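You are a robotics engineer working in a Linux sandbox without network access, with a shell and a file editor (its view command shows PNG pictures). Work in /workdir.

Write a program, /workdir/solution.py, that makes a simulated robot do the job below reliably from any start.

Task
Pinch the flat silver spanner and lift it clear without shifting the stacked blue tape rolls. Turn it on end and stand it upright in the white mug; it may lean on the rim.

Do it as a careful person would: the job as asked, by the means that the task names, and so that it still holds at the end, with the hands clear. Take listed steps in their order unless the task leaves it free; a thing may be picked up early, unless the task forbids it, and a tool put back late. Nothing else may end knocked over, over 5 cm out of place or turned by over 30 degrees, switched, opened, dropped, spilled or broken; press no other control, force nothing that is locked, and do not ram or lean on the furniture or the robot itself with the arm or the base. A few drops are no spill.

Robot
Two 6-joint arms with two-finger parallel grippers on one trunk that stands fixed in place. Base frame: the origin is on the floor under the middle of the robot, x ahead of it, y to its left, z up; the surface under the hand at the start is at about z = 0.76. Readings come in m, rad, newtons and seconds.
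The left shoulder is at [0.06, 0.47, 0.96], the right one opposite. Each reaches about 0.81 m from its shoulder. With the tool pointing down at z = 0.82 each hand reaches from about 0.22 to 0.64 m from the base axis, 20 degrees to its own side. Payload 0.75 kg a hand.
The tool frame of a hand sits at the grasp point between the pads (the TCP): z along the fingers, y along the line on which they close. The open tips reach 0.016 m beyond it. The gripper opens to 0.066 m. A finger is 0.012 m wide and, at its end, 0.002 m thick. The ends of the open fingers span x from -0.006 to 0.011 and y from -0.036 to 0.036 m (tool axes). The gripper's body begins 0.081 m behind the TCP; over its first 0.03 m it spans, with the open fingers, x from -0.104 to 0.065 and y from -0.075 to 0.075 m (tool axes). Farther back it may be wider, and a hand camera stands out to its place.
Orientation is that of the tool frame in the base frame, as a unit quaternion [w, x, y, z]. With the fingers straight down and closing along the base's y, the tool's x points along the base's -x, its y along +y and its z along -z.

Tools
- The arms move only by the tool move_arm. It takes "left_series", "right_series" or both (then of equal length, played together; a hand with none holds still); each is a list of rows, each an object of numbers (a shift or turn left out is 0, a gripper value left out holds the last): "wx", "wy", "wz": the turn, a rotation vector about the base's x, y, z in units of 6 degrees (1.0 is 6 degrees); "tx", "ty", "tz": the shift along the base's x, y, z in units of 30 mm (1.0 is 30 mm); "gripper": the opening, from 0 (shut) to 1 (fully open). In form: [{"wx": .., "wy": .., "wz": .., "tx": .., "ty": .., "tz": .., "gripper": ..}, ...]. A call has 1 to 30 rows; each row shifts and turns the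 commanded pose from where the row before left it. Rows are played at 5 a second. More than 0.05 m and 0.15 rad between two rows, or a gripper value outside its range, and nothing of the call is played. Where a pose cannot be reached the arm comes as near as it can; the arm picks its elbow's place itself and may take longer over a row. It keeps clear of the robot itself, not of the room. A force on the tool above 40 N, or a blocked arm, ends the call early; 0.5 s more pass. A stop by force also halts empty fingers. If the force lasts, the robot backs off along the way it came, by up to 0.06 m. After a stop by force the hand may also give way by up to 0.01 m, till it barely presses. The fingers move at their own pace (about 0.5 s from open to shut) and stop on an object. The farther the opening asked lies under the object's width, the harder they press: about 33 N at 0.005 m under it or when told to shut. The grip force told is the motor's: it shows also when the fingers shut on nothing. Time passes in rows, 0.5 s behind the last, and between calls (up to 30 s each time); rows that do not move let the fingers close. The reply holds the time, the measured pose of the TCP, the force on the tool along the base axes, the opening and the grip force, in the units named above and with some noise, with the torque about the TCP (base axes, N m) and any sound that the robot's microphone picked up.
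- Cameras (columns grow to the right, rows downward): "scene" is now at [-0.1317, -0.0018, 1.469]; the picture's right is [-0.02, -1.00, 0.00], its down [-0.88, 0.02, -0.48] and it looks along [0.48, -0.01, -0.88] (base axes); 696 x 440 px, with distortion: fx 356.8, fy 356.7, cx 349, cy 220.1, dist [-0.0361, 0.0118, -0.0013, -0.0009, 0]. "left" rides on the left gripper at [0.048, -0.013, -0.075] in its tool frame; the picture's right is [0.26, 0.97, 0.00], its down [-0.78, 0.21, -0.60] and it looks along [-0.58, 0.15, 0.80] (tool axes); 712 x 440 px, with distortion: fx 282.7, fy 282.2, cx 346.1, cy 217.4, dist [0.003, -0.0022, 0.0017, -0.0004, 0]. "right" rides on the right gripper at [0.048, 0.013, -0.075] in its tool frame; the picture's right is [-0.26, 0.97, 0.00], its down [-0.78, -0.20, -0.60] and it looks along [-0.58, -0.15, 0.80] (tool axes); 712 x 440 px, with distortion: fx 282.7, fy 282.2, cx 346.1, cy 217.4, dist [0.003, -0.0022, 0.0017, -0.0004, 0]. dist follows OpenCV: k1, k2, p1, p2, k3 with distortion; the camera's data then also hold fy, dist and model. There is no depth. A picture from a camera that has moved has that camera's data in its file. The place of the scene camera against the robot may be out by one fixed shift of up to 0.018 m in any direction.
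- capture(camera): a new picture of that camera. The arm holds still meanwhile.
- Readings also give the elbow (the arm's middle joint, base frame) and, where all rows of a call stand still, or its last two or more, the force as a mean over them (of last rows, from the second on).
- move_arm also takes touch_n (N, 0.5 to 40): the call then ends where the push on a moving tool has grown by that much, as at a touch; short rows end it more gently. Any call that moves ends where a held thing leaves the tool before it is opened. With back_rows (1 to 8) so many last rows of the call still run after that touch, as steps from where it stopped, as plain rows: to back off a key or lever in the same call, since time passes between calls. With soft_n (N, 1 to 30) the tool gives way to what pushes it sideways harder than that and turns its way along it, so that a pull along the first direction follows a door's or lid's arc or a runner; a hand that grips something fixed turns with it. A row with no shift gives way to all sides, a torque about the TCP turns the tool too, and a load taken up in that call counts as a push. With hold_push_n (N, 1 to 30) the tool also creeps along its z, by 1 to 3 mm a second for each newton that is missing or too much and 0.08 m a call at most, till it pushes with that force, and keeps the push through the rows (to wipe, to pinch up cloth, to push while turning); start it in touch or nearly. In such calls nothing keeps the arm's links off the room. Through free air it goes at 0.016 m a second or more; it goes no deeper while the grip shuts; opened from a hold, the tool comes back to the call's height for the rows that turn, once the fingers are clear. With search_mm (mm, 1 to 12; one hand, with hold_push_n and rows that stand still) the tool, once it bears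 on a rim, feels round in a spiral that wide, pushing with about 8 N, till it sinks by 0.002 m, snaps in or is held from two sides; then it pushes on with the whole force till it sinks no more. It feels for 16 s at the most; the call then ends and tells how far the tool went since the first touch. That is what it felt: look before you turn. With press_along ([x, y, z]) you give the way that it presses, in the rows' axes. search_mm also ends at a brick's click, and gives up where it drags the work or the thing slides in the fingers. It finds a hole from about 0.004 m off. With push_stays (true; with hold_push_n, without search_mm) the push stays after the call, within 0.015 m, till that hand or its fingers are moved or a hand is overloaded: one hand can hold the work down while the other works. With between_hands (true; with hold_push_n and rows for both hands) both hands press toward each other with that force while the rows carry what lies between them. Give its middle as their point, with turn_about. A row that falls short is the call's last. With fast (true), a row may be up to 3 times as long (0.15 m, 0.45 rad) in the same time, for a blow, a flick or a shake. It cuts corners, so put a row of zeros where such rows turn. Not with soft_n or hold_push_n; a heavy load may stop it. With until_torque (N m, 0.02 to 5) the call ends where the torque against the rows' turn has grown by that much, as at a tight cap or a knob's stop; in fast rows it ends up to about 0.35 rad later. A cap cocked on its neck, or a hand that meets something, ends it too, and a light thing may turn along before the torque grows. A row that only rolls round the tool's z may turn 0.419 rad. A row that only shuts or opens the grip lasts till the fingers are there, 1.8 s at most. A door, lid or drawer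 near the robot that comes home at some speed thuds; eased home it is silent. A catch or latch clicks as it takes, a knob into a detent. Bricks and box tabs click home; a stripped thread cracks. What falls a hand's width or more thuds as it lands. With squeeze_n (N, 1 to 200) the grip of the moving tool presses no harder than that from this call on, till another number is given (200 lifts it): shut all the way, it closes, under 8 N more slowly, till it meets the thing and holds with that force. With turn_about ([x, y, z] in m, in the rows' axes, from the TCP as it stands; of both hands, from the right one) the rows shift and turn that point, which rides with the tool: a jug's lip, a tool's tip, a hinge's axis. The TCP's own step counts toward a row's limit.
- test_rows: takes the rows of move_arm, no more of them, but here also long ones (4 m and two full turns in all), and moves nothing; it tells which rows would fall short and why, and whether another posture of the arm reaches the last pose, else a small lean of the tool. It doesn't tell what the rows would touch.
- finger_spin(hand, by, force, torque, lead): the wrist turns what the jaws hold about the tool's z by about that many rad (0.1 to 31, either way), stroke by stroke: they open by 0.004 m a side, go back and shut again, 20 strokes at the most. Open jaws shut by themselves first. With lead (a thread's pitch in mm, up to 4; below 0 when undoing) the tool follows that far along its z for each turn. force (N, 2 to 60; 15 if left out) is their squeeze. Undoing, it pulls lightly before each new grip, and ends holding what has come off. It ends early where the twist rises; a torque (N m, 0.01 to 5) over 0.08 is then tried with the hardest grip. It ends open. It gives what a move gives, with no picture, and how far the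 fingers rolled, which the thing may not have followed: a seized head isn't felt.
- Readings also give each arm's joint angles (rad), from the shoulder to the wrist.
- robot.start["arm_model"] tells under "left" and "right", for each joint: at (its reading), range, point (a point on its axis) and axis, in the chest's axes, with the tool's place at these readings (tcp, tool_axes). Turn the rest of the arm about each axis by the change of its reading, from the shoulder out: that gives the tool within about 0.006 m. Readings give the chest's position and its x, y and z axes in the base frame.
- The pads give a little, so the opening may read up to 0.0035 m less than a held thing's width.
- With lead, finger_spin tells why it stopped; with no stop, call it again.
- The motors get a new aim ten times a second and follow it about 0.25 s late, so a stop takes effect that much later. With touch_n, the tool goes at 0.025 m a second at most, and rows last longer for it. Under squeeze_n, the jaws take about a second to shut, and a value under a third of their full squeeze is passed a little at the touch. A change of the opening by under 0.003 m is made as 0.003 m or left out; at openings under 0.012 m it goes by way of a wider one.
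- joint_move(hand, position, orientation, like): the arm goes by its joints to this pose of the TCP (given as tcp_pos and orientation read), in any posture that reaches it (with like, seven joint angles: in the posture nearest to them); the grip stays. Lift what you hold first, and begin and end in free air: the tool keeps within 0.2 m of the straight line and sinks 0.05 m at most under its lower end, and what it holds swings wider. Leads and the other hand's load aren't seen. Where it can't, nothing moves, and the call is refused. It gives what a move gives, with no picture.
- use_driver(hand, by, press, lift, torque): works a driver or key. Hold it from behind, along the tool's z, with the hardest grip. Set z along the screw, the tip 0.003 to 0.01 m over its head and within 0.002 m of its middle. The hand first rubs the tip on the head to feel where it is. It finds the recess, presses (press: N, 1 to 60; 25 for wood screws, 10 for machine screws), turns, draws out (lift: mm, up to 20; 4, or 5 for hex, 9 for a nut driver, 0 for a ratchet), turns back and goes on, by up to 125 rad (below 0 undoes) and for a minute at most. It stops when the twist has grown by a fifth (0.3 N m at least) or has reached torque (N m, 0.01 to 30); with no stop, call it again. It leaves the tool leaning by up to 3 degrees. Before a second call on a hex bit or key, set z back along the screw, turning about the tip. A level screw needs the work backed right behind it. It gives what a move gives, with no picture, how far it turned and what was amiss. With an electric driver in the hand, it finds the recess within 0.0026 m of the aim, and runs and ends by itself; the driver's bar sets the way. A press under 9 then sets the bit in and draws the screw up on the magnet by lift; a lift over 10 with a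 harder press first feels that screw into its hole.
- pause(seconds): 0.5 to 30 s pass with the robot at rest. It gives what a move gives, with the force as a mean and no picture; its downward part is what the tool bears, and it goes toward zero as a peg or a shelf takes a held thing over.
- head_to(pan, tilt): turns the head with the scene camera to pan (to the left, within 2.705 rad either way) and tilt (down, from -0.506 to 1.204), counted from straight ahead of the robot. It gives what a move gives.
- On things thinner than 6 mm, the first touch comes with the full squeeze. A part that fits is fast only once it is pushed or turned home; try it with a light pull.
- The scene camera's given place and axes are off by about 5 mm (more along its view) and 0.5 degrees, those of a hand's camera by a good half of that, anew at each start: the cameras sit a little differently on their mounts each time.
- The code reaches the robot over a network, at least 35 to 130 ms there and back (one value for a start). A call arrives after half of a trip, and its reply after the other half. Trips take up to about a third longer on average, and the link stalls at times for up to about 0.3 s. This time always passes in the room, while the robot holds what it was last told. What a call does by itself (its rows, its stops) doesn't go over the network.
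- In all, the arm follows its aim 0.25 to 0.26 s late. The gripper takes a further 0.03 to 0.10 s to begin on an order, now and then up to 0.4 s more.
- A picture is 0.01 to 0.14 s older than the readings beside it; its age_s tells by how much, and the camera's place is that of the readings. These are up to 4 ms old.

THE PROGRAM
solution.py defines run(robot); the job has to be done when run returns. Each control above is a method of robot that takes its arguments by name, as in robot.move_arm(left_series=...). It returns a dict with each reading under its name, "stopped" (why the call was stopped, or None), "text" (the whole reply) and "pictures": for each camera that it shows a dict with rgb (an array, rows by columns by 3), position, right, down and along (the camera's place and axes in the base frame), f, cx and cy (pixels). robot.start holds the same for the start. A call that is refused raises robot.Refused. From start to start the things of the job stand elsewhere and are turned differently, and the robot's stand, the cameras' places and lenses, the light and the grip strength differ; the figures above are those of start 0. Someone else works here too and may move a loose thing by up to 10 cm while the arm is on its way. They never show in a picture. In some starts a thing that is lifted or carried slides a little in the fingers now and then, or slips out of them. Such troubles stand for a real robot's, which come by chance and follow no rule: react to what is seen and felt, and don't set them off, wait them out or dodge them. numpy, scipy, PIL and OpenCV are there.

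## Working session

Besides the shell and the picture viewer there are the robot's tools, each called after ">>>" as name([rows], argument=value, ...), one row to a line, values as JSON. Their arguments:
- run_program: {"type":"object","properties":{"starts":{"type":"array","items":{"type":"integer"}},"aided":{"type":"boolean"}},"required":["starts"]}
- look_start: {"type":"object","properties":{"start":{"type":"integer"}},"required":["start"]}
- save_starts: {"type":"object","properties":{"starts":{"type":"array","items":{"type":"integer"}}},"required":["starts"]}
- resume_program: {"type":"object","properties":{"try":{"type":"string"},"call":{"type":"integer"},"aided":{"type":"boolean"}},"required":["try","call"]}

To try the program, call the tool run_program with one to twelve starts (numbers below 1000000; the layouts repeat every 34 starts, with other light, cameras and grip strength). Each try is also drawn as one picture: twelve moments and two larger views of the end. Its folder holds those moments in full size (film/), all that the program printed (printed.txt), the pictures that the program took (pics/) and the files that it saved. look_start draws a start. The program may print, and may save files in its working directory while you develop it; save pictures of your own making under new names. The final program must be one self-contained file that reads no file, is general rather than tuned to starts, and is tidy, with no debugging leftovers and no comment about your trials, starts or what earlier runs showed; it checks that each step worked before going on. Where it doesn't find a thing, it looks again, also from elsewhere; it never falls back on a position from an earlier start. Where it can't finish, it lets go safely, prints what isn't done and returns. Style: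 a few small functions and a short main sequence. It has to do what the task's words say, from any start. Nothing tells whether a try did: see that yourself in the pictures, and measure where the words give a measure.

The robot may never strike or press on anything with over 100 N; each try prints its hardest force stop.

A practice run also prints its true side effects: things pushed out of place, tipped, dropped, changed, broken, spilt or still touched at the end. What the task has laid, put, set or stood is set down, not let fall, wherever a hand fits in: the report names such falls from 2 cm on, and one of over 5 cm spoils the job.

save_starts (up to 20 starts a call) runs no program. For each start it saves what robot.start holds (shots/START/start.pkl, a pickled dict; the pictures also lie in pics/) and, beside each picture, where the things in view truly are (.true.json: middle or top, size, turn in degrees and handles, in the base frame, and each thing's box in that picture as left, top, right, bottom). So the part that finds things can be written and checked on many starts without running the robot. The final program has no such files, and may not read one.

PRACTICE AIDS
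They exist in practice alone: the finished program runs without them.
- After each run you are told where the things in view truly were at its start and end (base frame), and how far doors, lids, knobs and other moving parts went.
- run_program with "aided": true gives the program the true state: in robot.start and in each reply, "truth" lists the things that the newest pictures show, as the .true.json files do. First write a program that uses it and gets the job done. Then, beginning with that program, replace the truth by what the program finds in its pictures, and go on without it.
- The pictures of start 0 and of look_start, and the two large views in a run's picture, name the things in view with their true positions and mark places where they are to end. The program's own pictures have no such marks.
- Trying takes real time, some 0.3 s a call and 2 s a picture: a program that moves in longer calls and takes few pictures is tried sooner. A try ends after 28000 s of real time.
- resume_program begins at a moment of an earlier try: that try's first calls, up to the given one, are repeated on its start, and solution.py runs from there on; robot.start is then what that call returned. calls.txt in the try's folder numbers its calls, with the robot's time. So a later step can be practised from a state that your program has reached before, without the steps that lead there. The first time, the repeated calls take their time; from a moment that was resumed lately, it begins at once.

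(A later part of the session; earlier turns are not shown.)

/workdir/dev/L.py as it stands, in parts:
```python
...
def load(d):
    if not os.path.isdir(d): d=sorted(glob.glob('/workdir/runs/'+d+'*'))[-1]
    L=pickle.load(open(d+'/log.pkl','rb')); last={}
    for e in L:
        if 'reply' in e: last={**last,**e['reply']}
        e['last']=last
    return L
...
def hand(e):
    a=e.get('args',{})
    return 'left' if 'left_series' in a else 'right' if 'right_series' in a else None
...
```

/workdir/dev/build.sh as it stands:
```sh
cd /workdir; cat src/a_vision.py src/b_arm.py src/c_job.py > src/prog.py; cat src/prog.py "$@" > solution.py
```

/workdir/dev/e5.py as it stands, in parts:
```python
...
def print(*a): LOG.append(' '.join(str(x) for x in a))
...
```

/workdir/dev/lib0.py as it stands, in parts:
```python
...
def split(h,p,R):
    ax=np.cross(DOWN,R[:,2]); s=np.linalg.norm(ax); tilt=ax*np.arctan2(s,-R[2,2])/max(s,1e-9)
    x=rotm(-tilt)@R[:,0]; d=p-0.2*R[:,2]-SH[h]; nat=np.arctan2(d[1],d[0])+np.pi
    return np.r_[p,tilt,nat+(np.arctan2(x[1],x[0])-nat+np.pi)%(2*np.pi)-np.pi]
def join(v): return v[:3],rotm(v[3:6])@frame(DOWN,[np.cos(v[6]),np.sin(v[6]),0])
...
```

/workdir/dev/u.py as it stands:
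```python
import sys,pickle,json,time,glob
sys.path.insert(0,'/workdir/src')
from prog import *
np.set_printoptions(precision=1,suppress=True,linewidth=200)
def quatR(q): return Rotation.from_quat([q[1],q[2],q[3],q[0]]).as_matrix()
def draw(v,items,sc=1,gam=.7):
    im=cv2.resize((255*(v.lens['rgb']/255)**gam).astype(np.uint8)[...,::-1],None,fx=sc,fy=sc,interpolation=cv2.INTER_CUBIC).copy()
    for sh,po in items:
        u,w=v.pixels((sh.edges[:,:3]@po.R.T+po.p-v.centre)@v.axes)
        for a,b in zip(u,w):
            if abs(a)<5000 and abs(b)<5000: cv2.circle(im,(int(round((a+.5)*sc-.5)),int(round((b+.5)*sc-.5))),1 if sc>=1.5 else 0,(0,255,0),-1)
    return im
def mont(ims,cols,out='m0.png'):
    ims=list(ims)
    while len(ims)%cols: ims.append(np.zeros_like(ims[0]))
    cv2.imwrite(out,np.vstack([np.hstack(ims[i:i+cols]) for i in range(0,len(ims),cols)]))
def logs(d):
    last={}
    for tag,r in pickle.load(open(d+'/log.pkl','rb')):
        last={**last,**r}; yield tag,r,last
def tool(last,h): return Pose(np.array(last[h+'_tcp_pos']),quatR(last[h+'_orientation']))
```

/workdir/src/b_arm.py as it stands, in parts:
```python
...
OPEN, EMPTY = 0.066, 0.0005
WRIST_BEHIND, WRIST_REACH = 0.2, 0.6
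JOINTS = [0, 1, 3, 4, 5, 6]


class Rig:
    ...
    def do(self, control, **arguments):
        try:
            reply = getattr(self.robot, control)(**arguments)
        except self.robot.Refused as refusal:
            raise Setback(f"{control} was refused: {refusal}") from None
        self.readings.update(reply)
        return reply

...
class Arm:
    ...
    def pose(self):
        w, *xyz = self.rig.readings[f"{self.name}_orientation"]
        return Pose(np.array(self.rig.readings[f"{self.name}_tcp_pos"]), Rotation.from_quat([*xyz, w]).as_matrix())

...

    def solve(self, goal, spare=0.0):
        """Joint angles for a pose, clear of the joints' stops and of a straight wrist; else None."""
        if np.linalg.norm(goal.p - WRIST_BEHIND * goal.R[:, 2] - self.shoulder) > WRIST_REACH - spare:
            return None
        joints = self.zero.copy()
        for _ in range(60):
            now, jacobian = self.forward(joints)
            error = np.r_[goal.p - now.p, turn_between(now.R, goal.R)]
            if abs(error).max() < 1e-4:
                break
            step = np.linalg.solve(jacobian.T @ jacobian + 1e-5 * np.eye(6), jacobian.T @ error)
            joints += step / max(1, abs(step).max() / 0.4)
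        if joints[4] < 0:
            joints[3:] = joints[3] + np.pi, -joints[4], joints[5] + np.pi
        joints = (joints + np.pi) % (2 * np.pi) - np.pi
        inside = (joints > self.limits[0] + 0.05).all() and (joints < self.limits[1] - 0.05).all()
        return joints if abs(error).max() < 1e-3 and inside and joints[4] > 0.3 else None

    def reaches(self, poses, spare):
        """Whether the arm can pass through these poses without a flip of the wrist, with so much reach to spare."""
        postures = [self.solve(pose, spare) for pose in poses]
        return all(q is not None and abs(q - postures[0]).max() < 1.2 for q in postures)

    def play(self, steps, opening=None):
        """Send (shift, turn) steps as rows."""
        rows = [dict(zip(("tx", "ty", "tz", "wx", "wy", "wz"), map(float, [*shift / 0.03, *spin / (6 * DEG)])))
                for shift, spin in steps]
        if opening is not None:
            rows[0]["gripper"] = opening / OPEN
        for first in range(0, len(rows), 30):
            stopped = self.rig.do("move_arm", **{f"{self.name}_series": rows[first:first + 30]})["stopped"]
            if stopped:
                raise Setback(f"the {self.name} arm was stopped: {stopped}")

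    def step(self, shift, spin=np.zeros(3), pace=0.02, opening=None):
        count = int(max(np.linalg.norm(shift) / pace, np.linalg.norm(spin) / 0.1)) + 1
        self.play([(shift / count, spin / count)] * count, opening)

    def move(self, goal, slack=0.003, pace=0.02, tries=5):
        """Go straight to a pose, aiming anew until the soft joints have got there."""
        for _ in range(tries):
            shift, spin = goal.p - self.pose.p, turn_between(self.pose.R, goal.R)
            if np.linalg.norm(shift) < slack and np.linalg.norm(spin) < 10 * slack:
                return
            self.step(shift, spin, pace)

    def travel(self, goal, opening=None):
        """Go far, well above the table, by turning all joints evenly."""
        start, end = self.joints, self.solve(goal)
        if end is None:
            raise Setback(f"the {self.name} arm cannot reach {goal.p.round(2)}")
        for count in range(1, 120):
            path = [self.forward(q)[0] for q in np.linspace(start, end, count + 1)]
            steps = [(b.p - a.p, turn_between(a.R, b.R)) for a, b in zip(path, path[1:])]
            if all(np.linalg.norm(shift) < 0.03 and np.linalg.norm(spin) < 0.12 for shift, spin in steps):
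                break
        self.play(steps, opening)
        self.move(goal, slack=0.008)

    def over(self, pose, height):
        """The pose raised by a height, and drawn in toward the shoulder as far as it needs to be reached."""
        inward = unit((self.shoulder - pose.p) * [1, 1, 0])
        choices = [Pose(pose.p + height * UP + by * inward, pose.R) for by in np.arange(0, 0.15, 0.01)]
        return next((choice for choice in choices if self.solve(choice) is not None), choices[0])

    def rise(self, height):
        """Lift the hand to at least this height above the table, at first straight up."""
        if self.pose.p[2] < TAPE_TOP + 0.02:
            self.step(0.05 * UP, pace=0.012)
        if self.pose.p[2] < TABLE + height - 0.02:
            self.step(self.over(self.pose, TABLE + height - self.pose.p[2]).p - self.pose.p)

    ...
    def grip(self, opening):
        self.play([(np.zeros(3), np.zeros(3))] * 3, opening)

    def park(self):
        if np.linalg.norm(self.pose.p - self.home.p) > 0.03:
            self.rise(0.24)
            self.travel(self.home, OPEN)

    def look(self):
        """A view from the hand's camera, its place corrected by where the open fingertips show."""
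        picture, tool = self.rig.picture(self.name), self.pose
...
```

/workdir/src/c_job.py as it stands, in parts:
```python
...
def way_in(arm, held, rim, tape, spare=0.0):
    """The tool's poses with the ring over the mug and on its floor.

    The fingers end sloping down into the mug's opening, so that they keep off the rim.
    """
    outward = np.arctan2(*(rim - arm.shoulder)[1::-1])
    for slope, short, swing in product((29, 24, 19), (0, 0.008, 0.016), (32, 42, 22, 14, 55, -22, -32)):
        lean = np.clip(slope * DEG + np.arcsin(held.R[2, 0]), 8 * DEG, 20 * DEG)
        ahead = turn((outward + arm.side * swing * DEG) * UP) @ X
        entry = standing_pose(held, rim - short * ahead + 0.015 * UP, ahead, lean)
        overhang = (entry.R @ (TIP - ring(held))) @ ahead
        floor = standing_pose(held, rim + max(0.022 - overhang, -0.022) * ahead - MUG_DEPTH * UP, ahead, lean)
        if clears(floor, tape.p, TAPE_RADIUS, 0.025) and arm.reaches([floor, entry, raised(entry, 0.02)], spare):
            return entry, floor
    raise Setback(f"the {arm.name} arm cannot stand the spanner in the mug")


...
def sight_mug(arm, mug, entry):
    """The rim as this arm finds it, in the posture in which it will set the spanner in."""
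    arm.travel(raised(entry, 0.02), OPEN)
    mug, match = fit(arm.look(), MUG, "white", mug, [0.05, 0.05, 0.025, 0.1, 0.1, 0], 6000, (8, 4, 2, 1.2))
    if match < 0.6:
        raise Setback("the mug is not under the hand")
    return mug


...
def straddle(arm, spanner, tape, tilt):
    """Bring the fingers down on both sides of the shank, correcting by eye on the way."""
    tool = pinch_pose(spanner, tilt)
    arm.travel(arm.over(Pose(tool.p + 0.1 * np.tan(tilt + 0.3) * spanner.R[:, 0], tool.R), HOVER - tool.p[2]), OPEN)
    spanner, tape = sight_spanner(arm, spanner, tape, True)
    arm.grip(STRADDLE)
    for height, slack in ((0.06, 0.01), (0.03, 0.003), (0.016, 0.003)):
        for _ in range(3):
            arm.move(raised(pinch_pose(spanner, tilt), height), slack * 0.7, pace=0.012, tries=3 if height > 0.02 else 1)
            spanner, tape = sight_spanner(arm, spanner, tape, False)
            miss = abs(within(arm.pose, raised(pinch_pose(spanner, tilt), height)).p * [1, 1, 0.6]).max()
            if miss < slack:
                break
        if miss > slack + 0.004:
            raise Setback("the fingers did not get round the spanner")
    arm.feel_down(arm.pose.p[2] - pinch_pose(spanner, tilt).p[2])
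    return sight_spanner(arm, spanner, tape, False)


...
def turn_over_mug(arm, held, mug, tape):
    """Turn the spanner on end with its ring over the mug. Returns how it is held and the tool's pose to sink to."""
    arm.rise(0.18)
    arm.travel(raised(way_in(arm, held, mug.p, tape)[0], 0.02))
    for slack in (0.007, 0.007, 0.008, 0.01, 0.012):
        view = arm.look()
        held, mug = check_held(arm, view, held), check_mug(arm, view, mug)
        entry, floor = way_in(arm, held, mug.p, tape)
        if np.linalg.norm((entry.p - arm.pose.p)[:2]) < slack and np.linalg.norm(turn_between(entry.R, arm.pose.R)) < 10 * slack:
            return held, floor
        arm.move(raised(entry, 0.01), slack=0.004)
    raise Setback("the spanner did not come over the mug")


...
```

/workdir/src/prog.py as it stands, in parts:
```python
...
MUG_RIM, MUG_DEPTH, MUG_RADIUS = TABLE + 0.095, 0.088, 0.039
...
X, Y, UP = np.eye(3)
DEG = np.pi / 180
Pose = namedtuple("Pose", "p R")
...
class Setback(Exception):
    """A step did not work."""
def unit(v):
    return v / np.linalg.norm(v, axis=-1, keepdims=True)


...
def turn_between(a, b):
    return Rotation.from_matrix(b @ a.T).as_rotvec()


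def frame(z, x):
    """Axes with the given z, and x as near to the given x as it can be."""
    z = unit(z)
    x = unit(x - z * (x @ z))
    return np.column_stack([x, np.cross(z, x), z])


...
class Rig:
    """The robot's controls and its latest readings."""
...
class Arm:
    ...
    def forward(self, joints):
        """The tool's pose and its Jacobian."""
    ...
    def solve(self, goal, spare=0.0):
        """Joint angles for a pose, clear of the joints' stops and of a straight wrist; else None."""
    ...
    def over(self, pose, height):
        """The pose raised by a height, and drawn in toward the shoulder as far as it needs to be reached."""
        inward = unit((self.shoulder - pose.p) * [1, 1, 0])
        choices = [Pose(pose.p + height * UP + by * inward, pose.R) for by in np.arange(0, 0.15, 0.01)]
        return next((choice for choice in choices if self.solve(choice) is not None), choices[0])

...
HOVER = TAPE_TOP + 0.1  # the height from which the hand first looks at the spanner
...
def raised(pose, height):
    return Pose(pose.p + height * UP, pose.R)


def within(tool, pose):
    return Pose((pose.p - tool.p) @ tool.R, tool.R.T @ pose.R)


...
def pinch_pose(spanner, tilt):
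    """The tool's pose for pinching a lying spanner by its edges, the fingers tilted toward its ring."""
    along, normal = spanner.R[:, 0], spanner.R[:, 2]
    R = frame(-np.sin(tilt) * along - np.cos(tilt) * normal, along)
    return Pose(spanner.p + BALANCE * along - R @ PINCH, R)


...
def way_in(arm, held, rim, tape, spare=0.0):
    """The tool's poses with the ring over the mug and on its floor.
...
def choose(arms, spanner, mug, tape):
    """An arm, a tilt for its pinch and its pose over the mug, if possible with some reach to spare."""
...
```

```bash
cd /workdir/dev; OMP_NUM_THREADS=1 python3 L.py 022_start65 | cut -c1-150; cat /workdir/runs/022_start65*/printed.txt
```

```text
1 1s rise/step l 2 [375 185 990] w66.1 F [-4  4 -7] 
2 4s park/travel l 10 [ 265  397 1074] w66.1 F [ 9 -5  5] 
3 4s move/step l 1 [ 257  401 1060] w66.1 F [10 -2  7] 
4 8s park/travel r 13 [ 262 -399 1063] w66.1 F [11  5  7] 
7   fit TAPE q0.94 [481 133 810] tool [-222.   531.   255.7] axis 
8   fit MUG q1.01 [503 -88 855] tool [-243.5  310.8  208.2] axis 
9   fit SPANNER q0.76 [481 134 812] tool [-221.6  532.   253.7] axis [   0 -100   -1]
10   fit SPANNER q0.00 [ 531 -230  765] tool [-273.1  167.8  296.4] axis [ 97 -26   1]
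11   fit JAW_END q0.00 [ 500 -121  856] tool [-240.7  277.6  206.8] axis 
12 18s sight_mug/travel l 30 [550 -64 992] w66.1 F [-17  24  -2] 
13 19s sight_mug/travel l 2 [ 537 -104  977] w66.1 F [-15  26   0] 
14 20s move/step l 1 [ 537 -108  981] w66.1 F [  8 -13   3] 
16   fit FINGERS q0.84 [ 539 -107  981] tool [ 0.3 -1.9  0.8] axis 
17   fit MUG q1.09 [516 -86 858] tool [-123.8   -7.4   26.2] axis 
18 27s straddle/travel l 30 [520  34 902] w66.1 F [ 16 -19   0] 
19 32s straddle/travel l 16 [468  89 902] w66.1 F [-4  3 -7] 
20 32s move/step l 1 [473  88 908] w66.1 F [ 25 -25   2] 
22   fit FINGERS q0.83 [478  85 913] tool [ 2.9 -4.7 -5.1] axis 
23   fit TAPE q0.96 [487 133 812] tool [-36.7 -14.3  99.1] axis 
24   fit SPANNER q0.96 [487 134 814] tool [-37.4 -14.2  97.1] axis [100   8   0]
25 34s straddle/grip l 3 [474  89 910] w27.0 F [ 26 -26   2] 
26 36s move/step l 5 [485 123 873] w27.0 F [ 22 -21   0] 
28   fit TAPE q0.87 [483 131 810] tool [ 2.7  2.1 63.5] axis 
29   fit SPANNER q1.03 [482 132 812] tool [ 1.8  3.1 61.5] axis [100   2  -8]
30 38s move/step l 3 [484 122 856] w27.0 F [ 8 -7  5] 
31 38s move/step l 2 [481 123 838] w27.0 F [-22  20   0] 
33   fit TAPE q0.76 [483 127 810] tool [ 0.3 -2.1 28.5] axis 
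34   fit SPANNER q1.00 [483 128 812] tool [-1.1 -1.6 26.6] axis [100  -1  -9]
35 40s move/step l 1 [482 118 838] w27.0 F [-21  20   0] 
37   fit TAPE q0.74 [484 127 810] tool [-3.9 -1.  29.1] axis 
38   fit SPANNER q1.01 [483 128 812] tool [-5.4 -0.  27.2] axis [100   0  -9]
39 41s move/step l 2 [483 116 830] w27.0 F [ 3 -2  5] 
41   fit TAPE q0.69 [484 127 810] tool [-6.9  0.1 21. ] axis 
42   fit SPANNER q1.04 [483 128 812] tool [-8.3  1.2 19.1] axis [100   0  -8]
43 43s move/step l 1 [482 117 825] w27.0 F [ 5 -3  4] 
45   fit TAPE q0.65 [484 126 810] tool [-6.6 -1.4 16. ] axis 
46   fit SPANNER q1.01 [483 128 813] tool [-8.1 -0.3 14.1] axis [100   1  -9]
47 44s feel_down/step l 1 [482 117 822] w27.0 F [ 5 -4  6] 
48 45s feel_down/step l 1 [482 117 819] w27.0 F [ 5 -5  5] 
49 46s feel_down/step l 1 [482 117 816] w27.0 F [ 5 -5  6] 
50 46s feel_down/step l 1 [482 117 813] w27.0 F [ 6 -3  5] 
51 47s feel_down/step l 1 [482 117 810] w27.0 F [ 6 -5  5] 
53   fit TAPE q0.58 [484 125 810] tool [-8.2 -2.   1.5] axis 
54   fit SPANNER q0.96 [483 126 812] tool [-10.   -0.8  -0.3] axis [100   1  -9]
55 49s pinch_and_lift/grip l 3 [481 117 809] w10.6 F [-4  6  6] 
56 51s pinch_and_lift/step l 5 [476 122 835] w10.6 F [ 2 -2 -8] 
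58   fit SPANNER q0.56 [477 130 841] tool [-9.3  0.5 -3.8] axis [ 99   0 -12]
59 53s rise/step l 6 [475 124 945] w10.6 F [-6  5 -8] 
60 57s turn_over_mug/travel l 30 [529  48 951] w10.6 F [-6  6  0] 
61 58s turn_over_mug/travel l 14 [530  44 936] w10.6 F [ 7 -7 -2] 
62 59s move/step l 29 [529  41 942] w10.6 F [-2  3 -3] 
63 60s move/step l 29 [529  42 940] w10.6 F [ 5 -6 -3] 
64 61s move/step l 28 [528  40 942] w10.6 F [-2  4 -2] 
65 62s move/step l 28 [527  37 944] w10.6 F [-2  4 -3] 
66 63s move/step l 27 [526  33 945] w10.6 F [ 5 -6  0] 
68   fit SPANNER q0.60 [527  30 951] tool [-4.3  1.3 -5.2] axis [ 99   0 -13]
69   fit MUG q0.00 [516 -86 858] tool [ -68.3 -119.3   56.5] axis 
70 65s rise/step l 4 [505  50 988] w10.6 F [ 22 -27   4] 
71 70s clear_hand/travel l 20 [479 119 935] w10.6 F [-20  18  -4] 
72 71s move/step l 2 [479 119 890] w10.6 F [ 26 -26   0] 
73 72s move/step l 2 [482 118 905] w10.6 F [ 2 -2 -8] 
74 74s move/step l 7 [484 115 854] w10.6 F [ 4 -3  5] 
75 75s move/step l 3 [479 119 822] w10.6 F [-10  11   2] 
76 76s move/step l 1 [482 117 823] w10.6 F [-21  20  -1] 
77 77s feel_down/step l 1 [481 117 822] w10.6 F [-11  11   2] 
78 77s feel_down/step l 1 [481 117 819] w10.6 F [-12  12   2] 
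79 78s feel_down/step l 1 [482 116 816] w10.6 F [-11  12   2] 
80 79s feel_down/step l 1 [483 116 815] w10.6 F [-4  3  3] 
81 80s feel_down/step l 1 [482 116 811] w10.6 F [-10   8   3] 
82 81s clear_hand/grip l 3 [483 116 810] w19.8 F [-10  11   3] 
83 83s rise/step l 5 [479 119 836] w19.8 F [-2  2 -8] 
84 85s rise/step l 9 [ 461  132 1024] w19.8 F [-8  8 -2] 
85 89s park/travel l 15 [ 263  399 1066] w66.1 F [10 -4  8] 
87   fit TAPE q0.94 [481 132 810] tool [-224.3 -267.4  250.8] axis 
88   fit MUG q1.02 [503 -88 855] tool [-243.8 -488.   205.7] axis 
89   fit SPANNER q0.75 [478 133 812] tool [-220.5 -267.1  248.9] axis [  -1 -100    0]
90   fit SPANNER q0.78 [519 145 765] tool [-263.1 -254.5  294.8] axis [   2 -100    0]
91   fit JAW_END q0.04 [ 505 -112  843] tool [-245.8 -512.4  218.1] axis 
92 98s sight_mug/travel l 30 [549 -66 989] w66.1 F [-16  24  -1] 
93 99s sight_mug/travel l 2 [ 532 -103  976] w66.1 F [-8 12  3] 
94 100s move/step l 1 [ 534 -110  983] w66.1 F [-15  24   1] 
96   fit FINGERS q0.89 [ 536 -108  984] tool [ 0.7 -1.9  1. ] axis 
97   fit MUG q1.08 [516 -87 858] tool [-125.2  -10.2   30.1] axis 
98 107s straddle/travel l 30 [523  34 897] w66.1 F [ 16 -18  -1] 
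99 111s straddle/travel l 16 [471  89 895] w66.1 F [ 25 -24   2] 
100 112s move/step l 1 [473  90 911] w66.1 F [ 27 -25   3] 
102   fit FINGERS q0.88 [477  87 915] tool [ 2.7 -4.  -4.6] axis 
103   fit TAPE q1.00 [486 134 812] tool [-34.5 -14.8 102.3] axis 
104   fit SPANNER q0.94 [482 134 814] tool [-34.8 -11.  100.3] axis [100  10   0]
105 114s straddle/grip l 3 [473  90 912] w27.0 F [ 13 -12  -1] 
106 116s move/step l 5 [477 121 871] w27.0 F [ 24 -23  -1] 
108   fit TAPE q0.88 [483 130 810] tool [ 0.8 -7.1 62. ] axis 
109   fit SPANNER q0.95 [480 131 812] tool [ 0.7 -3.2 60. ] axis [100   1  -8]
110 117s move/step l 3 [483 120 860] w27.0 F [ 7 -5  5] 
111 118s move/step l 2 [479 123 836] w27.0 F [-21  19   0] 
112 119s move/step l 1 [479 121 837] w27.0 F [-8  7  2] 
114   fit TAPE q0.75 [484 128 810] tool [-2.4 -4.6 27.2] axis 
115   fit SPANNER q1.01 [480 128 812] tool [-2.6 -0.5 25.2] axis [100   1  -9]
116 120s move/step l 1 [480 117 840] w27.0 F [-20  20   1] 
118   fit TAPE q0.74 [484 128 811] tool [-5.4 -3.6 30.7] axis 
119   fit SPANNER q1.01 [480 128 813] tool [-5.4  0.3 28.7] axis [100   0  -8]
120 122s move/step l 2 [480 115 830] w27.0 F [ 5 -5  5] 
122   fit TAPE q0.65 [484 127 811] tool [-9.  -3.1 21.8] axis 
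123   fit SPANNER q1.02 [480 127 813] tool [-9.1  1.  19.8] axis [100   0  -8]
124 123s move/step l 1 [478 116 823] w27.0 F [-8  8  2] 
126   fit TAPE q0.64 [484 126 810] tool [-8.3 -5.8 14.5] axis 
127   fit SPANNER q0.94 [480 126 812] tool [-8.4 -1.6 12.5] axis [100   0  -8]
128 124s feel_down/step l 1 [477 117 820] w27.0 F [-6  3  4] 
129 125s feel_down/step l 1 [477 116 818] w27.0 F [ 3 -2  5] 
130 126s feel_down/step l 1 [477 116 815] w27.0 F [ 1 -3  5] 
131 127s feel_down/step l 1 [477 116 812] w27.0 F [ 4 -5  6] 
132 128s feel_down/step l 1 [477 116 808] w27.0 F [ 5 -5  5] 
134   fit TAPE q0.58 [484 125 810] tool [-9.7 -5.7 -0.1] axis 
135   fit SPANNER q0.92 [480 125 812] tool [-10.   -1.4  -2.1] axis [100   0  -9]
136 130s pinch_and_lift/grip l 3 [477 117 806] w10.3 F [ 2 -2  5] 
137 132s pinch_and_lift/step l 5 [472 122 833] w10.3 F [-2  0 -9] 
139   fit SPANNER q0.55 [472 131 841] tool [-10.4   0.8  -5.7] axis [ 99   0 -12]
140 134s rise/step l 6 [479 117 962] w10.3 F [-11  11  -2] 
141 136s turn_over_mug/travel l 30 [489 107 958] w10.3 F [-7  8  0] 
142 136s turn_over_mug/travel l 15 [488 104 958] w10.3 F [-5  5  0] 
143 139s move/step l 20 [512  20 945] w10.3 F [ 21 -22   7] stopped in row 10 (left hand): the force on the tool passed 
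144 140s rise/step l 4 [507  26 927] w10.3 F [-1  2 -3] stopped in row 2 (left hand): the force on the tool passed i
145 141s rise/step l 5 [497  38 919] w10.3 F [ 18 -17  10] stopped in row 3 (left hand): the force on the tool passed i
146 142s rise/step l 5 [488  45 913] w10.3 F [ 6 -7  4] stopped in row 3 (left hand): the force on the tool passed i
147 143s rise/step l 5 [480  54 912] w10.3 F [ 12 -11   9] stopped in row 3 (left hand): the force on the tool passed i
Setback: the mug is no longer under the spanner.
Setback: the left arm was stopped: stopped in row 10 (left hand): the force on the tool passed its limit at 40 N (the readings are from after the stop); the commanded pose is now the measured one.
Setback: the left arm was stopped: stopped in row 2 (left hand): the force on the tool passed its limit at 40 N (the readings are from after the stop); the commanded pose is now the measured one.
Setback: the left arm was stopped: stopped in row 3 (left hand): the force on the tool passed its limit at 40 N (the readings are from after the stop); the commanded pose is now the measured one.
Setback: the left arm was stopped: stopped in row 3 (left hand): the force on the tool passed its limit at 40 N (the readings are from after the stop); the commanded pose is now the measured one.
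Setback: the left arm was stopped: stopped in row 3 (left hand): the force on the tool passed its limit at 40 N (the readings are from after the stop); the commanded pose is now the measured one.
Not done: the spanner is not seen standing in the mug.
```

```bash
cd /workdir/dev; cat > q5.py <<'E'
from L import *
L=load(sys.argv[1])
np.set_printoptions(precision=2,suppress=True,linewidth=200)
print(np.array(L[0]['reply']['arm_model']['left']['range']).T)
for i in map(int,sys.argv[2:]):
    e=L[i]; h=hand(e); r=e['reply']; T=tool(e['last'],h)
    print(i,np.array(r[h+'_joint angles']),T.p,'z',T.R[:,2],'x',T.R[:,0])
    t=r['text']; print('    ',[l for l in t.split('\n') if not l.startswith(('left_','right_','chest','time','head'))])
E
OMP_NUM_THREADS=1 python3 q5.py 022_start65 12 14 19 59 60 61 62 63 66 70 71 140 141 142 143 144 147 | cut -c1-420
```

```text
[[-3.05 -1.82  0.    0.03 -3.05 -1.83 -3.05]
 [ 3.05  1.22  0.    3.11  3.05  2.2   3.05]]
12 [ 0.94  0.89  0.    0.7  -0.7   0.71 -2.1 ] [ 0.55 -0.06  0.99] z [ 0.78 -0.36 -0.52] x [ 0.54 -0.04  0.84]
     ["left joints allow a turn about the tool's z of: [0.873, -5.061]"]
14 [ 0.99  1.    0.    0.59 -0.79  0.62 -2.25] [ 0.54 -0.11  0.98] z [ 0.79 -0.45 -0.43] x [ 0.37 -0.22  0.9 ]
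     ["left joints allow a turn about the tool's z of: [0.698, -5.236]"]
19 [ 0.76  0.95  0.    0.57 -0.04  1.72  2.33] [0.47 0.09 0.9 ] z [-0.05  0.09 -0.99] x [ 0.   -1.   -0.09]
     ["left joints allow a turn about the tool's z of: [5.236, -0.698]"]
59 [ 0.75  0.91  0.    0.51 -0.14  1.87  2.19] [0.47 0.12 0.95] z [-0.02  0.21 -0.98] x [-0.1  -0.97 -0.2 ]
     ["left joints allow a turn about the tool's z of: [5.236, -0.873]"]
60 [ 0.83  1.06  0.    0.23 -0.3   1.59  0.32] [0.53 0.05 0.95] z [ 0.38  0.02 -0.92] x [-0.83  0.45 -0.33]
     ['left hand out of reach, approached as far as the arm can: row 18 (row 18: the arm is stretched; short by 0.005 m and 0.052 rad)', "left joints allow a turn about the tool's z of: [3.316, -2.618]"]
61 [ 0.85  1.09  0.    0.25 -0.38  1.56  0.2 ] [0.53 0.04 0.94] z [ 0.43  0.07 -0.9 ] x [-0.75  0.59 -0.31]
     ['left hand out of reach, approached as far as the arm can: row 2 (row 2: the arm is stretched; short by 0.005 m and 0.052 rad)', "left joints allow a turn about the tool's z of: [3.142, -2.793]"]
62 [ 0.86  1.09  0.    0.23 -0.39  1.57  0.15] [0.53 0.04 0.94] z [ 0.44  0.07 -0.89] x [-0.72  0.63 -0.3 ]
     ['left hand out of reach, approached as far as the arm can: row 1 (row 1: the arm is stretched; short by 0.004 m and 0.052 rad)', "left joints allow a turn about the tool's z of: [3.142, -2.793]"]
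63 [ 0.87  1.09  0.    0.25 -0.41  1.56  0.11] [0.53 0.04 0.94] z [ 0.45  0.09 -0.89] x [-0.69  0.66 -0.29]
     ['left hand out of reach, approached as far as the arm can: row 1 (row 1: the arm is stretched; short by 0.003 m and 0.035 rad)', "left joints allow a turn about the tool's z of: [3.142, -2.967]"]
66 [ 0.9   1.09  0.    0.26 -0.48  1.54 -0.04] [0.53 0.03 0.94] z [ 0.51  0.11 -0.85] x [-0.56  0.79 -0.24]
     ['left hand out of reach, approached as far as the arm can: row 2 (row 2: the arm is stretched; short by 0.007 m and 0.105 rad)', "left joints allow a turn about the tool's z of: [2.967, -3.142]"]
70 [ 0.91  0.84  0.    0.58 -0.49  1.48 -0.01] [0.51 0.05 0.99] z [ 0.5   0.11 -0.86] x [-0.56  0.8  -0.22]
     ["left joints allow a turn about the tool's z of: [2.967, -2.967]"]
71 [ 0.76  0.99  0.    0.39 -0.18  1.92  2.2 ] [0.48 0.12 0.93] z [-0.    0.23 -0.97] x [-0.08 -0.97 -0.23]
     ["left joints allow a turn about the tool's z of: [5.236, -0.873]"]
140 [ 0.75  1.    0.    0.28 -0.14  1.99  2.17] [0.48 0.12 0.96] z [-0.01  0.18 -0.98] x [-0.09 -0.98 -0.18]
     ["left joints allow a turn about the tool's z of: [0.0, 0.0]"]
141 [ 0.76  1.02  0.    0.25 -0.17  1.93  1.87] [0.49 0.11 0.96] z [ 0.06  0.16 -0.98] x [-0.39 -0.91 -0.17]
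     ['left hand out of reach, approached as far as the arm can: row 4 (row 4: the arm is stretched; short by 0.007 m and 0.105 rad)', "left joints allow a turn about the tool's z of: [4.887, -1.047]"]
142 [ 0.78  1.03  0.    0.23 -0.21  1.93  1.83] [0.49 0.1  0.96] z [ 0.1   0.18 -0.98] x [-0.42 -0.88 -0.21]
     ['left hand out of reach, approached as far as the arm can: row 1 (row 1: the arm is stretched; short by 0.004 m and 0.052 rad)', "left joints allow a turn about the tool's z of: [4.887, -1.222]"]
143 [ 0.79  1.13  0.    0.1  -0.04  1.61  2.49] [0.51 0.02 0.94] z [ 0.23 -0.19 -0.95] x [ 0.11 -0.97  0.22]
     ["left joints allow a turn about the tool's z of: [5.411, -0.524]", 'stops so far: 1, the hardest at 40 N', 'stopped in row 10 (left hand): the force on the tool passed its limit at 40 N (the readings are from after the stop); the commanded pose is now the measured one']
144 [ 0.79  1.13  0.    0.15 -0.04  1.63  2.49] [0.51 0.03 0.93] z [ 0.19 -0.14 -0.97] x [ 0.12 -0.98  0.16]
     ["left joints allow a turn about the tool's z of: [5.411, -0.524]", 'stops so far: 2, the hardest at 40 N', 'stopped in row 2 (left hand): the force on the tool passed its limit at 40 N (the readings are from after the stop); the commanded pose is now the measured one']
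147 [ 0.79  1.15  0.    0.14 -0.04  1.83  2.49] [0.48 0.05 0.91] z [ 0.04  0.01 -1.  ] x [ 0.14 -0.99 -0.  ]
     ["left joints allow a turn about the tool's z of: [5.411, -0.524]", 'stops so far: 5, the hardest at 40 N', 'stopped in row 3 (left hand): the force on the tool passed its limit at 40 N (the readings are from after the stop); the commanded pose is now the measured one']
```

```bash
cd /workdir/dev; grep -l joint_move *.py; cat u.py | head -50; cat t16.py; cat > q6.py <<'E'
from L import *
rows=[]
for d in sorted(glob.glob('/workdir/runs/0[12]*')):
    if not os.path.exists(d+'/log.pkl'): continue
    try: L=load(d)
    except Exception as ex: continue
    short=[]
    for i,e in enumerate(L):
        if e['kind']=='move_arm':
            h=hand(e); r=e['reply']; q=r[h+'_joint angles']; F=np.linalg.norm(r[h+'_wrist_force'])
            rows.append((q[3],F))
            if 'out of reach' in r['text'] or r['stopped']: short.append((i,'/'.join(e['who'].split('/')[-3:-1]),round(q[3],2),'STOP' if r['stopped'] else ''))
    if short: print(os.path.basename(d),short[:4])
rows=np.array(rows)
for a in np.arange(0,1.5,0.1):
    s=rows[(rows[:,0]>=a)&(rows[:,0]<a+.1),1]
    if len(s): print('%.1f'%a,len(s),np.percentile(s,[50,90,99,100]).round())
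E
OMP_NUM_THREADS=1 python3 q6.py | cut -c1-260
```

```text
import sys,pickle,json,time,glob
sys.path.insert(0,'/workdir/src')
from prog import *
np.set_printoptions(precision=1,suppress=True,linewidth=200)
def quatR(q): return Rotation.from_quat([q[1],q[2],q[3],q[0]]).as_matrix()
def draw(v,items,sc=1,gam=.7):
    im=cv2.resize((255*(v.lens['rgb']/255)**gam).astype(np.uint8)[...,::-1],None,fx=sc,fy=sc,interpolation=cv2.INTER_CUBIC).copy()
    for sh,po in items:
        u,w=v.pixels((sh.edges[:,:3]@po.R.T+po.p-v.centre)@v.axes)
        for a,b in zip(u,w):
            if abs(a)<5000 and abs(b)<5000: cv2.circle(im,(int(round((a+.5)*sc-.5)),int(round((b+.5)*sc-.5))),1 if sc>=1.5 else 0,(0,255,0),-1)
    return im
def mont(ims,cols,out='m0.png'):
    ims=list(ims)
    while len(ims)%cols: ims.append(np.zeros_like(ims[0]))
    cv2.imwrite(out,np.vstack([np.hstack(ims[i:i+cols]) for i in range(0,len(ims),cols)]))
def logs(d):
    last={}
    for tag,r in pickle.load(open(d+'/log.pkl','rb')):
        last={**last,**r}; yield tag,r,last
def tool(last,h): return Pose(np.array(last[h+'_tcp_pos']),quatR(last[h+'_orientation']))
from u import *
from multiprocessing import Pool
class R: start=pickle.load(open('/workdir/shots/0/start.pkl','rb'))
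rig=Rig(R)
def one(c):
    rng=np.random.default_rng(1); bad=[0,0,0]; n=0; ch={}
    for k in range(20):
        e=np.r_[rng.normal(0,.009,2),0]
        sp=Pose(np.r_[c,.812],frame(UP,-Y)); rim=np.r_[np.add(c,[.02,-.22]),MUG_RIM]
        try: arm,tilt,way=choose(rig.arms,Pose(sp.p+e,sp.R),Pose(rim+e,np.eye(3)),Pose(sp.p+e,sp.R))
        except Setback: bad[0]+=1; continue
        ch[arm.name[0]+str(round(tilt/DEG))]=ch.get(arm.name[0]+str(round(tilt/DEG)),0)+1
        for j in range(6):
            n+=1
            s2=Pose(sp.p+rng.normal(0,.006,3),turn(rng.normal(0,.04,3))@sp.R); T=pinch_pose(s2,tilt); held=within(T,s2)
            if not arm.reaches([T,raised(T,.05)],0): bad[1]+=1
            held=Pose(held.p+[rng.uniform(-.002,.01),0,rng.uniform(-.018,.003)],turn(Y*rng.uniform(-.03,.12))@held.R)
            try: way_in(arm,held,rim+rng.normal(0,.009,3)*[1,1,.4]+[0,0,.006],sp)
            except Setback: bad[2]+=1
    return c,bad,n,ch
if __name__=='__main__':
  for r in Pool(2).map(one,[(.38,.12),(.43,.12),(.38,.07),(.48,.12),(.48,.02),(.38,.22),(.38,.17),(.43,.17),(.38,.02),(.43,.07)]): print(r)
013_start5 [(69, 'pinch/step', 1.07, 'STOP')]
013_start6 [(62, 'stand_in_mug/travel', 0.78, 'STOP')]
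014_start5 [(98, 'step', 1.12, 'STOP'), (267, '', 1.22, 'STOP')]
014_start9 [(281, '', 1.41, 'STOP'), (314, 'move/step', 1.16, 'STOP')]
020_start41 [(312, 'rise/step', 0.29, '')]
022_start41 [(17, 'straddle/travel', 0.23, ''), (18, 'straddle/travel', 0.27, ''), (19, 'move/step', 0.47, ''), (20, 'move/step', 0.47, '')]
022_start65 [(60, 'turn_over_mug/travel', 0.23, ''), (61, 'turn_over_mug/travel', 0.25, ''), (62, 'move/step', 0.23, ''), (63, 'move/step', 0.25, '')]
0.1 5 [18. 30. 31. 32.]
0.2 21 [ 8. 15. 16. 16.]
0.3 6 [18. 26. 28. 28.]
0.4 27 [27. 34. 36. 36.]
0.5 45 [28. 36. 37. 37.]
0.6 33 [21. 34. 36. 36.]
0.7 57 [24. 33. 34. 34.]
0.8 164 [11. 29. 34. 36.]
0.9 180 [ 9. 27. 31. 34.]
1.0 210 [14. 26. 29. 30.]
1.1 517 [10. 23. 27. 28.]
1.2 738 [11. 23. 25. 35.]
1.3 310 [11. 24. 24. 28.]
1.4 130 [ 8. 20. 32. 37.]
```

```bash
cd /workdir/dev; OMP_NUM_THREADS=1 python3 L.py 022_start41 0 50| cut -c1-130;  OMP_NUM_THREADS=1 python3 q5.py 022_start41 12 13 14 17 18 19 20 21| grep -v allow | cut -c1-220
```

```text
1 3s park/travel l 14 [ 262  398 1068] w66.0 F [ 8 -5  7] 
2 4s move/step l 1 [ 260  401 1060] w66.0 F [ 9 -4  7] 
3 6s park/travel r 7 [ 265 -399 1061] w66.0 F [11  5  4] 
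6   fit TAPE q0.90 [383  73 810] tool [-119.   471.2  253.3] axis 
7   fit MUG q1.09 [ 405 -146  855] tool [-140.9  253.2  206.9] axis 
8   fit SPANNER q0.74 [384  74 812] tool [-120.2  472.   251.3] axis [   2 -100   -1]
9   fit SPANNER q0.00 [ 531 -230  765] tool [-267.9  168.2  296.2] axis [ 97 -26   0]
10   fit JAW_END q0.00 [ 402 -179  856] tool [-138.1  220.1  205.6] axis 
11 16s sight_mug/travel l 30 [ 443 -136  986] w66.0 F [-12  28  -3] 
12 17s sight_mug/travel l 1 [ 429 -155  978] w66.0 F [-10  27  -1] 
13 18s move/step l 1 [ 431 -159  987] w66.0 F [-8 24  0] 
15   fit FINGERS q0.93 [ 430 -163  988] tool [1.5 3.3 0.8] axis 
16   fit MUG q1.04 [ 406 -147  860] tool [-124.9    2.2   38.6] axis 
17 22s straddle/travel l 30 [ 432 -100  930] w66.0 F [ 2 -7 -4] 
18 23s straddle/travel l 15 [431 -95 926] w66.0 F [-2  4 -4] 
19 28s move/step l 29 [380  -5 938] w66.0 F [-17  25  -6] 
20 29s move/step l 8 [380  -5 938] w66.0 F [0 1 3] 
21 30s move/step l 8 [378  -6 937] w66.0 F [-17  26  -6] 
22 30s move/step l 8 [378  -6 937] w66.0 F [-16  24  -6] 
23 31s move/step l 8 [376  -6 937] w66.0 F [-16  23  -6] 
25   fit FINGERS q0.74 [379 -10 941] tool [ 4.4  0.3 -4.5] axis 
26   fit TAPE q0.83 [389  73 810] tool [-50.6 -62.  126.5] axis 
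27   fit SPANNER q0.50 [388  73 812] tool [-52.  -61.  124.6] axis [78 63  2]
28 33s rise/step l 4 [376  -5 953] w66.0 F [-6  9 -1] 
29 39s park/travel l 30 [ 304  360 1084] w66.0 F [10 -7  7] 
30 41s park/travel l 4 [ 260  397 1065] w66.0 F [ 9 -4  6] 
32   fit TAPE q0.89 [383  73 810] tool [-137.6 -326.   245.3] axis 
33   fit MUG q1.09 [ 405 -146  855] tool [-160.3 -543.3  196.4] axis 
34   fit SPANNER q0.74 [384  74 812] tool [-138.5 -325.2  243.3] axis [   1 -100   -1]
35   fit SPANNER q0.11 [ 645 -346  765] tool [-407.2 -741.8  273.9] axis [-97  22  -4]
36   fit JAW_END q0.04 [ 397 -113  855] tool [-152.5 -511.2  196.9] axis 
37 50s sight_mug/travel l 30 [ 440 -138  987] w66.0 F [-11  28  -3] 
38 51s sight_mug/travel l 1 [ 427 -157  979] w66.0 F [ 0 -2  4] 
39 52s move/step l 1 [ 427 -162  974] w66.0 F [  5 -15   1] 
40 53s move/step l 1 [ 430 -161  974] w66.0 F [ 11 -33  -1] 
41 53s move/step l 1 [ 431 -159  990] w66.0 F [ 11 -33   0] 
43   fit FINGERS q0.91 [ 431 -163  991] tool [1.5 3.1 1.3] axis 
44   fit MUG q1.02 [ 406 -147  860] tool [-127.5    1.3   38.8] axis 
45 57s straddle/travel l 30 [ 438 -105  983] w66.0 F [-3  6  2] 
46 58s straddle/travel l 15 [ 439 -100  960] w66.0 F [ 4 -8 -4] 
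47 62s move/step l 27 [384  -9 948] w66.0 F [-18  26  -8] 
48 63s move/step l 8 [383  -9 947] w66.0 F [-17  27  -7] 
49 64s move/step l 8 [383  -9 947] w66.0 F [ 2 -3  4] 
50 65s move/step l 8 [382 -10 946] w66.0 F [-9 15 -3] 
[[-3.05 -1.82  0.    0.03 -3.05 -1.83 -3.05]
 [ 3.05  1.22  0.    3.11  3.05  2.2   3.05]]
12 [ 1.19  1.03  0.    0.48 -0.78  0.9  -2.19] [ 0.43 -0.15  0.98] z [ 0.75 -0.4  -0.52] x [ 0.45 -0.26  0.85]
13 [ 1.19  1.04  0.    0.45 -0.8   0.89 -2.19] [ 0.43 -0.16  0.99] z [ 0.77 -0.42 -0.49] x [ 0.43 -0.24  0.87]Traceback (most recent call last):
  File "/workdir/dev/q5.py", line 6, in <module>
    e=L[i]; h=hand(e); r=e['reply']; T=tool(e['last'],h)
                                       ~~~~^^^^^^^^^^^^^
  File "/workdir/dev/u.py", line 21, in tool
    def tool(last,h): return Pose(np.array(last[h+'_tcp_pos']),quatR(last[h+'_orientation']))
                                                ~^~~~~~~~~~~
TypeError: unsupported operand type(s) for +: 'NoneType' and 'str'
```

```bash
cd /workdir/dev; cat > t24.py <<'E'
from u import *
class R: start=pickle.load(open('/workdir/shots/0/start.pkl','rb'))
rig=Rig(R); a=rig.arms[0]
np.set_printoptions(precision=3,suppress=True)
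print(a.points,a.shoulder)
for e in (0.03,.2,.3,.4,.5,.6,.7,.8,.9,1.):
    q=a.zero.copy(); q[2]=e; P=a.forward(q)[0]; print(e,round(np.linalg.norm(P.p-0.2*P.R[:,2]-a.shoulder),4))
for c in [(.38,.12),(.43,.12),(.38,.07),(.48,.12),(.48,.02),(.38,.22),(.38,.17),(.43,.17),(.38,.02),(.43,.07)]:
    sp=Pose(np.r_[c,.812],frame(UP,-Y)); rim=Pose(np.r_[np.add(c,[.02,-.22]),MUG_RIM],np.eye(3))
    arm,tilt,entry=choose(rig.arms,sp,rim,sp)
    T=pinch_pose(sp,tilt); held=within(T,sp); en,fl=way_in(arm,held,rim.p,sp)
    hov=arm.over(Pose(T.p + 0.1 * np.tan(tilt + 0.3) * sp.R[:, 0], T.R), HOVER - T.p[2])
    out=np.arctan2(*(rim.p - arm.shoulder)[1::-1]); sw=(np.arctan2(en.R[1,2],en.R[0,2])-out)/DEG*arm.side
    print(c,arm.name,round(tilt/DEG),'swing %.0f slope %.0f'%(sw,-np.arcsin(en.R[2,2])/DEG),'elbow hover/pinch/entry/floor',[round(arm.solve(p)[2],2) for p in (hov,T,raised(en,.02),fl)],'wrist',round(arm.solve(en)[4],2),round(arm.solve(fl)[4],2))
E
OMP_NUM_THREADS=1 python3 t24.py
```

```text
[[0.06  0.47  0.912]
 [0.06  0.47  0.96 ]
 [0.116 0.373 1.245]
 [0.217 0.201 1.259]
 [0.267 0.114 1.266]
 [0.266 0.116 1.161]] [0.06 0.47 0.96]
0.03 0.6037
0.2 0.6058
0.3 0.605
0.4 0.6027
0.5 0.5989
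0.6 0.5936
0.7 0.5867
0.8 0.5785
0.9 0.5688
1.0 0.5576
(0.38, 0.12) left 14 swing 32 slope 29 elbow hover/pinch/entry/floor [np.float64(0.71), np.float64(1.27), np.float64(0.98), np.float64(1.21)] wrist 0.71 0.63
(0.43, 0.12) left 14 swing 32 slope 29 elbow hover/pinch/entry/floor [np.float64(0.57), np.float64(1.04), np.float64(0.72), np.float64(1.01)] wrist 0.77 0.65
(0.38, 0.07) left 14 swing 22 slope 29 elbow hover/pinch/entry/floor [np.float64(0.53), np.float64(0.97), np.float64(0.69), np.float64(1.01)] wrist 0.61 0.45
(0.48, 0.12) left 5 swing 22 slope 25 elbow hover/pinch/entry/floor [np.float64(0.62), np.float64(0.92), np.float64(0.48), np.float64(0.89)] wrist 0.61 0.46
(0.48, 0.02) right 28 swing 32 slope 36 elbow hover/pinch/entry/floor [np.float64(1.25), np.float64(0.87), np.float64(1.78), np.float64(1.91)] wrist 0.64 0.59
(0.38, 0.22) left 14 swing 32 slope 29 elbow hover/pinch/entry/floor [np.float64(1.34), np.float64(1.68), np.float64(1.51), np.float64(1.67)] wrist 0.64 0.65
(0.38, 0.17) left 14 swing 32 slope 29 elbow hover/pinch/entry/floor [np.float64(1.09), np.float64(1.5), np.float64(1.28), np.float64(1.46)] wrist 0.66 0.63
(0.43, 0.17) left 14 swing 32 slope 29 elbow hover/pinch/entry/floor [np.float64(0.81), np.float64(1.29), np.float64(1.09), np.float64(1.3)] wrist 0.69 0.63
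(0.38, 0.02) right 14 swing 32 slope 29 elbow hover/pinch/entry/floor [np.float64(1.33), np.float64(1.15), np.float64(2.13), np.float64(2.28)] wrist 0.68 0.79
(0.43, 0.07) right 36 swing 32 slope 44 elbow hover/pinch/entry/floor [np.float64(1.53), np.float64(1.03), np.float64(1.73), np.float64(1.89)] wrist 0.67 0.53
```

```bash
cd /workdir; cp src/b_arm.py dev/b_arm_v3.py; cp src/c_job.py dev/c_job_v3.py; python3 - <<'E'
import re
p='/workdir/src/b_arm.py'; s=open(p).read()
old=s[s.index('        for first in range(0, len(rows), 30):'):s.index('    def rise(self, height):')]
new='''        for first in range(0, len(rows), 30):
            stopped = self.rig.do("move_arm", **{f"{self.name}_series": rows[first:first + 30]})["stopped"]
            if stopped and "force" in stopped and self.joints[2] < STRAIGHT and self.pose.p[2] > MUG_RIM + 0.03:
                return  # in free air, a nearly straight arm reads its own friction as a push
            if stopped:
                raise Setback(f"the {self.name} arm was stopped: {stopped}")

    def step(self, shift, spin=np.zeros(3), pace=0.02, opening=None):
        count = int(max(np.linalg.norm(shift) / pace, np.linalg.norm(spin) / 0.11)) + 1
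        self.play([(shift / count, spin / count)] * count, opening)

    def near(self, goal, slack):
        now = self.pose
        return np.linalg.norm(goal.p - now.p) < slack and np.linalg.norm(turn_between(now.R, goal.R)) < 10 * slack

    def move(self, goal, slack=0.003, pace=0.02, tries=5):
        """Go straight to a pose, aiming anew until the soft joints have got there."""
        for _ in range(tries):
            if not self.near(goal, slack):
                self.step(goal.p - self.pose.p, turn_between(self.pose.R, goal.R), pace)

    def travel(self, goal):
        """Go far, well above the table, in legs that turn all joints evenly."""
        start, end = self.joints, self.solve(goal)
        if end is None:
            raise Setback(f"the {self.name} arm cannot reach {goal.p.round(2)}")
        for joints in np.linspace(start, end, int(abs(end - start).max() / 0.75) + 2)[1:-1]:
            self.move(self.over(self.forward(joints)[0], 0), slack=0.04, pace=0.03, tries=3)
        self.move(goal, slack=0.008, pace=0.03)
        if not self.near(goal, 0.03):
            raise Setback(f"the {self.name} arm did not get to {goal.p.round(2)}")

    def over(self, pose, height):
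        """The pose raised by a height, and drawn in toward the shoulder until it is in easy reach."""
        inward = unit((self.shoulder - pose.p) * [1, 1, 0])
        choices = [Pose(pose.p + height * UP + by * inward, pose.R) for by in np.arange(0, 0.15, 0.005)]
        return next((choice for choice in choices if self.spare(choice) > 0.025), choices[0])

'''
s=s.replace(old,new)
s=s.replace('''    def solve(self, goal, spare=0.0):
        """Joint angles for a pose, clear of the joints' stops and of a straight wrist; else None."""
        if np.linalg.norm(goal.p - WRIST_BEHIND * goal.R[:, 2] - self.shoulder) > WRIST_REACH - spare:
            return None
''','''    def spare(self, pose):
        """How much farther than this pose the arm could reach."""
        return WRIST_REACH - np.linalg.norm(pose.p - WRIST_BEHIND * pose.R[:, 2] - self.shoulder)

    def solve(self, goal):
        """Joint angles for a pose, clear of the joints' stops and of a straight wrist; else None."""
''')
s=s.replace('''        postures = [self.solve(pose, spare) for pose in poses]
''','''        if min(map(self.spare, poses)) < spare:
            return False
        postures = [self.solve(pose) for pose in poses]
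''')
s=s.replace('''            self.rise(0.24)
            self.travel(self.home, OPEN)
''','''            self.rise(0.24)
            self.travel(self.home)
        if self.width < OPEN - 0.001:
            self.grip(OPEN)
''')
s=s.replace('''WRIST_BEHIND, WRIST_REACH = 0.2, 0.6
''','''WRIST_BEHIND, WRIST_REACH = 0.2, 0.6
STRAIGHT = 0.8  # an elbow bent by less than this counts as nearly straight
''')
open(p,'w').write(s)
p='/workdir/src/c_job.py'; s=open(p).read()
s=s.replace('''    for slope, short, swing in product((29, 24, 19), (0, 0.008, 0.016), (32, 42, 22, 14, 55, -22, -32)):
''','''    margins = (0, 0.015), (0.006, 0.01), (0.006, 0), (0.014, 0)  # short of the mug's axis, and of full reach
    for slope, (short, easy), swing in product((29, 24, 19), margins, (32, 42, 22, 14, 55, -22, -32)):
''')
s=s.replace('''arm.reaches([floor, entry, raised(entry, 0.02)], spare):''','''arm.reaches([floor, entry, raised(entry, 0.01)], max(easy, spare)):''')
s=s.replace("arm.travel(raised(entry, 0.02), OPEN)","arm.travel(arm.over(entry, 0.02))")
s=s.replace("tool.R), HOVER - tool.p[2]), OPEN)","tool.R), HOVER - tool.p[2]))")
s=s.replace("arm.travel(raised(way_in(arm, held, mug.p, tape)[0], 0.02))","arm.travel(arm.over(way_in(arm, held, mug.p, tape)[0], 0.02))")
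open(p,'w').write(s)
E
sh dev/build.sh dev/hook.py; cd dev; sed -i 's/round(arm.solve(p)\[2\],2) for p in (hov,T,raised(en,.02),fl)/float(round(arm.solve(p)[2],2)) for p in (hov,T,raised(en,.01),fl)/' t24.py; OMP_NUM_THREADS=1 python3 t24.py | tail -10; time OMP_NUM_THREADS=1 python3 t16.py
```

```text
(0.38, 0.12) left 14 swing 32 slope 29 elbow hover/pinch/entry/floor [0.88, 1.27, 1.0, 1.21] wrist 0.71 0.63
(0.43, 0.12) left 14 swing 32 slope 29 elbow hover/pinch/entry/floor [0.88, 1.04, 0.74, 1.01] wrist 0.77 0.65
(0.38, 0.07) left 14 swing 22 slope 29 elbow hover/pinch/entry/floor [0.86, 0.97, 0.78, 1.01] wrist 0.6 0.45
(0.48, 0.12) left 5 swing 22 slope 25 elbow hover/pinch/entry/floor [0.86, 0.92, 0.61, 0.89] wrist 0.59 0.46
(0.48, 0.02) right 28 swing 32 slope 36 elbow hover/pinch/entry/floor [1.25, 0.87, 1.79, 1.91] wrist 0.64 0.59
(0.38, 0.22) left 14 swing 32 slope 29 elbow hover/pinch/entry/floor [1.34, 1.68, 1.53, 1.67] wrist 0.64 0.65
(0.38, 0.17) left 14 swing 32 slope 29 elbow hover/pinch/entry/floor [1.09, 1.5, 1.3, 1.46] wrist 0.66 0.63
(0.43, 0.17) left 14 swing 32 slope 29 elbow hover/pinch/entry/floor [0.86, 1.29, 1.11, 1.3] wrist 0.69 0.63
(0.38, 0.02) right 14 swing 32 slope 29 elbow hover/pinch/entry/floor [1.33, 1.15, 2.15, 2.28] wrist 0.68 0.79
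(0.43, 0.07) right 36 swing 32 slope 44 elbow hover/pinch/entry/floor [1.53, 1.03, 1.75, 1.89] wrist 0.67 0.53
((0.38, 0.12), [0, 0, 0], 120, {'l14': 20})
((0.43, 0.12), [0, 0, 0], 120, {'l14': 19, 'l5': 1})
((0.38, 0.07), [0, 0, 0], 120, {'l14': 14, 'r20': 5, 'r14': 1})
((0.48, 0.12), [0, 0, 0], 120, {'l5': 18, 'l-3': 2})
((0.48, 0.02), [0, 1, 0], 120, {'r36': 12, 'r28': 8})
((0.38, 0.22), [0, 0, 0], 120, {'l14': 20})
((0.38, 0.17), [0, 0, 0], 120, {'l14': 20})
((0.43, 0.17), [0, 0, 0], 120, {'l14': 20})
((0.38, 0.02), [0, 0, 0], 120, {'r14': 20})
((0.43, 0.07), [0, 0, 0], 120, {'r36': 14, 'r28': 6})
real	0m7.904s
user	0m14.235s
sys	0m0.036s
```

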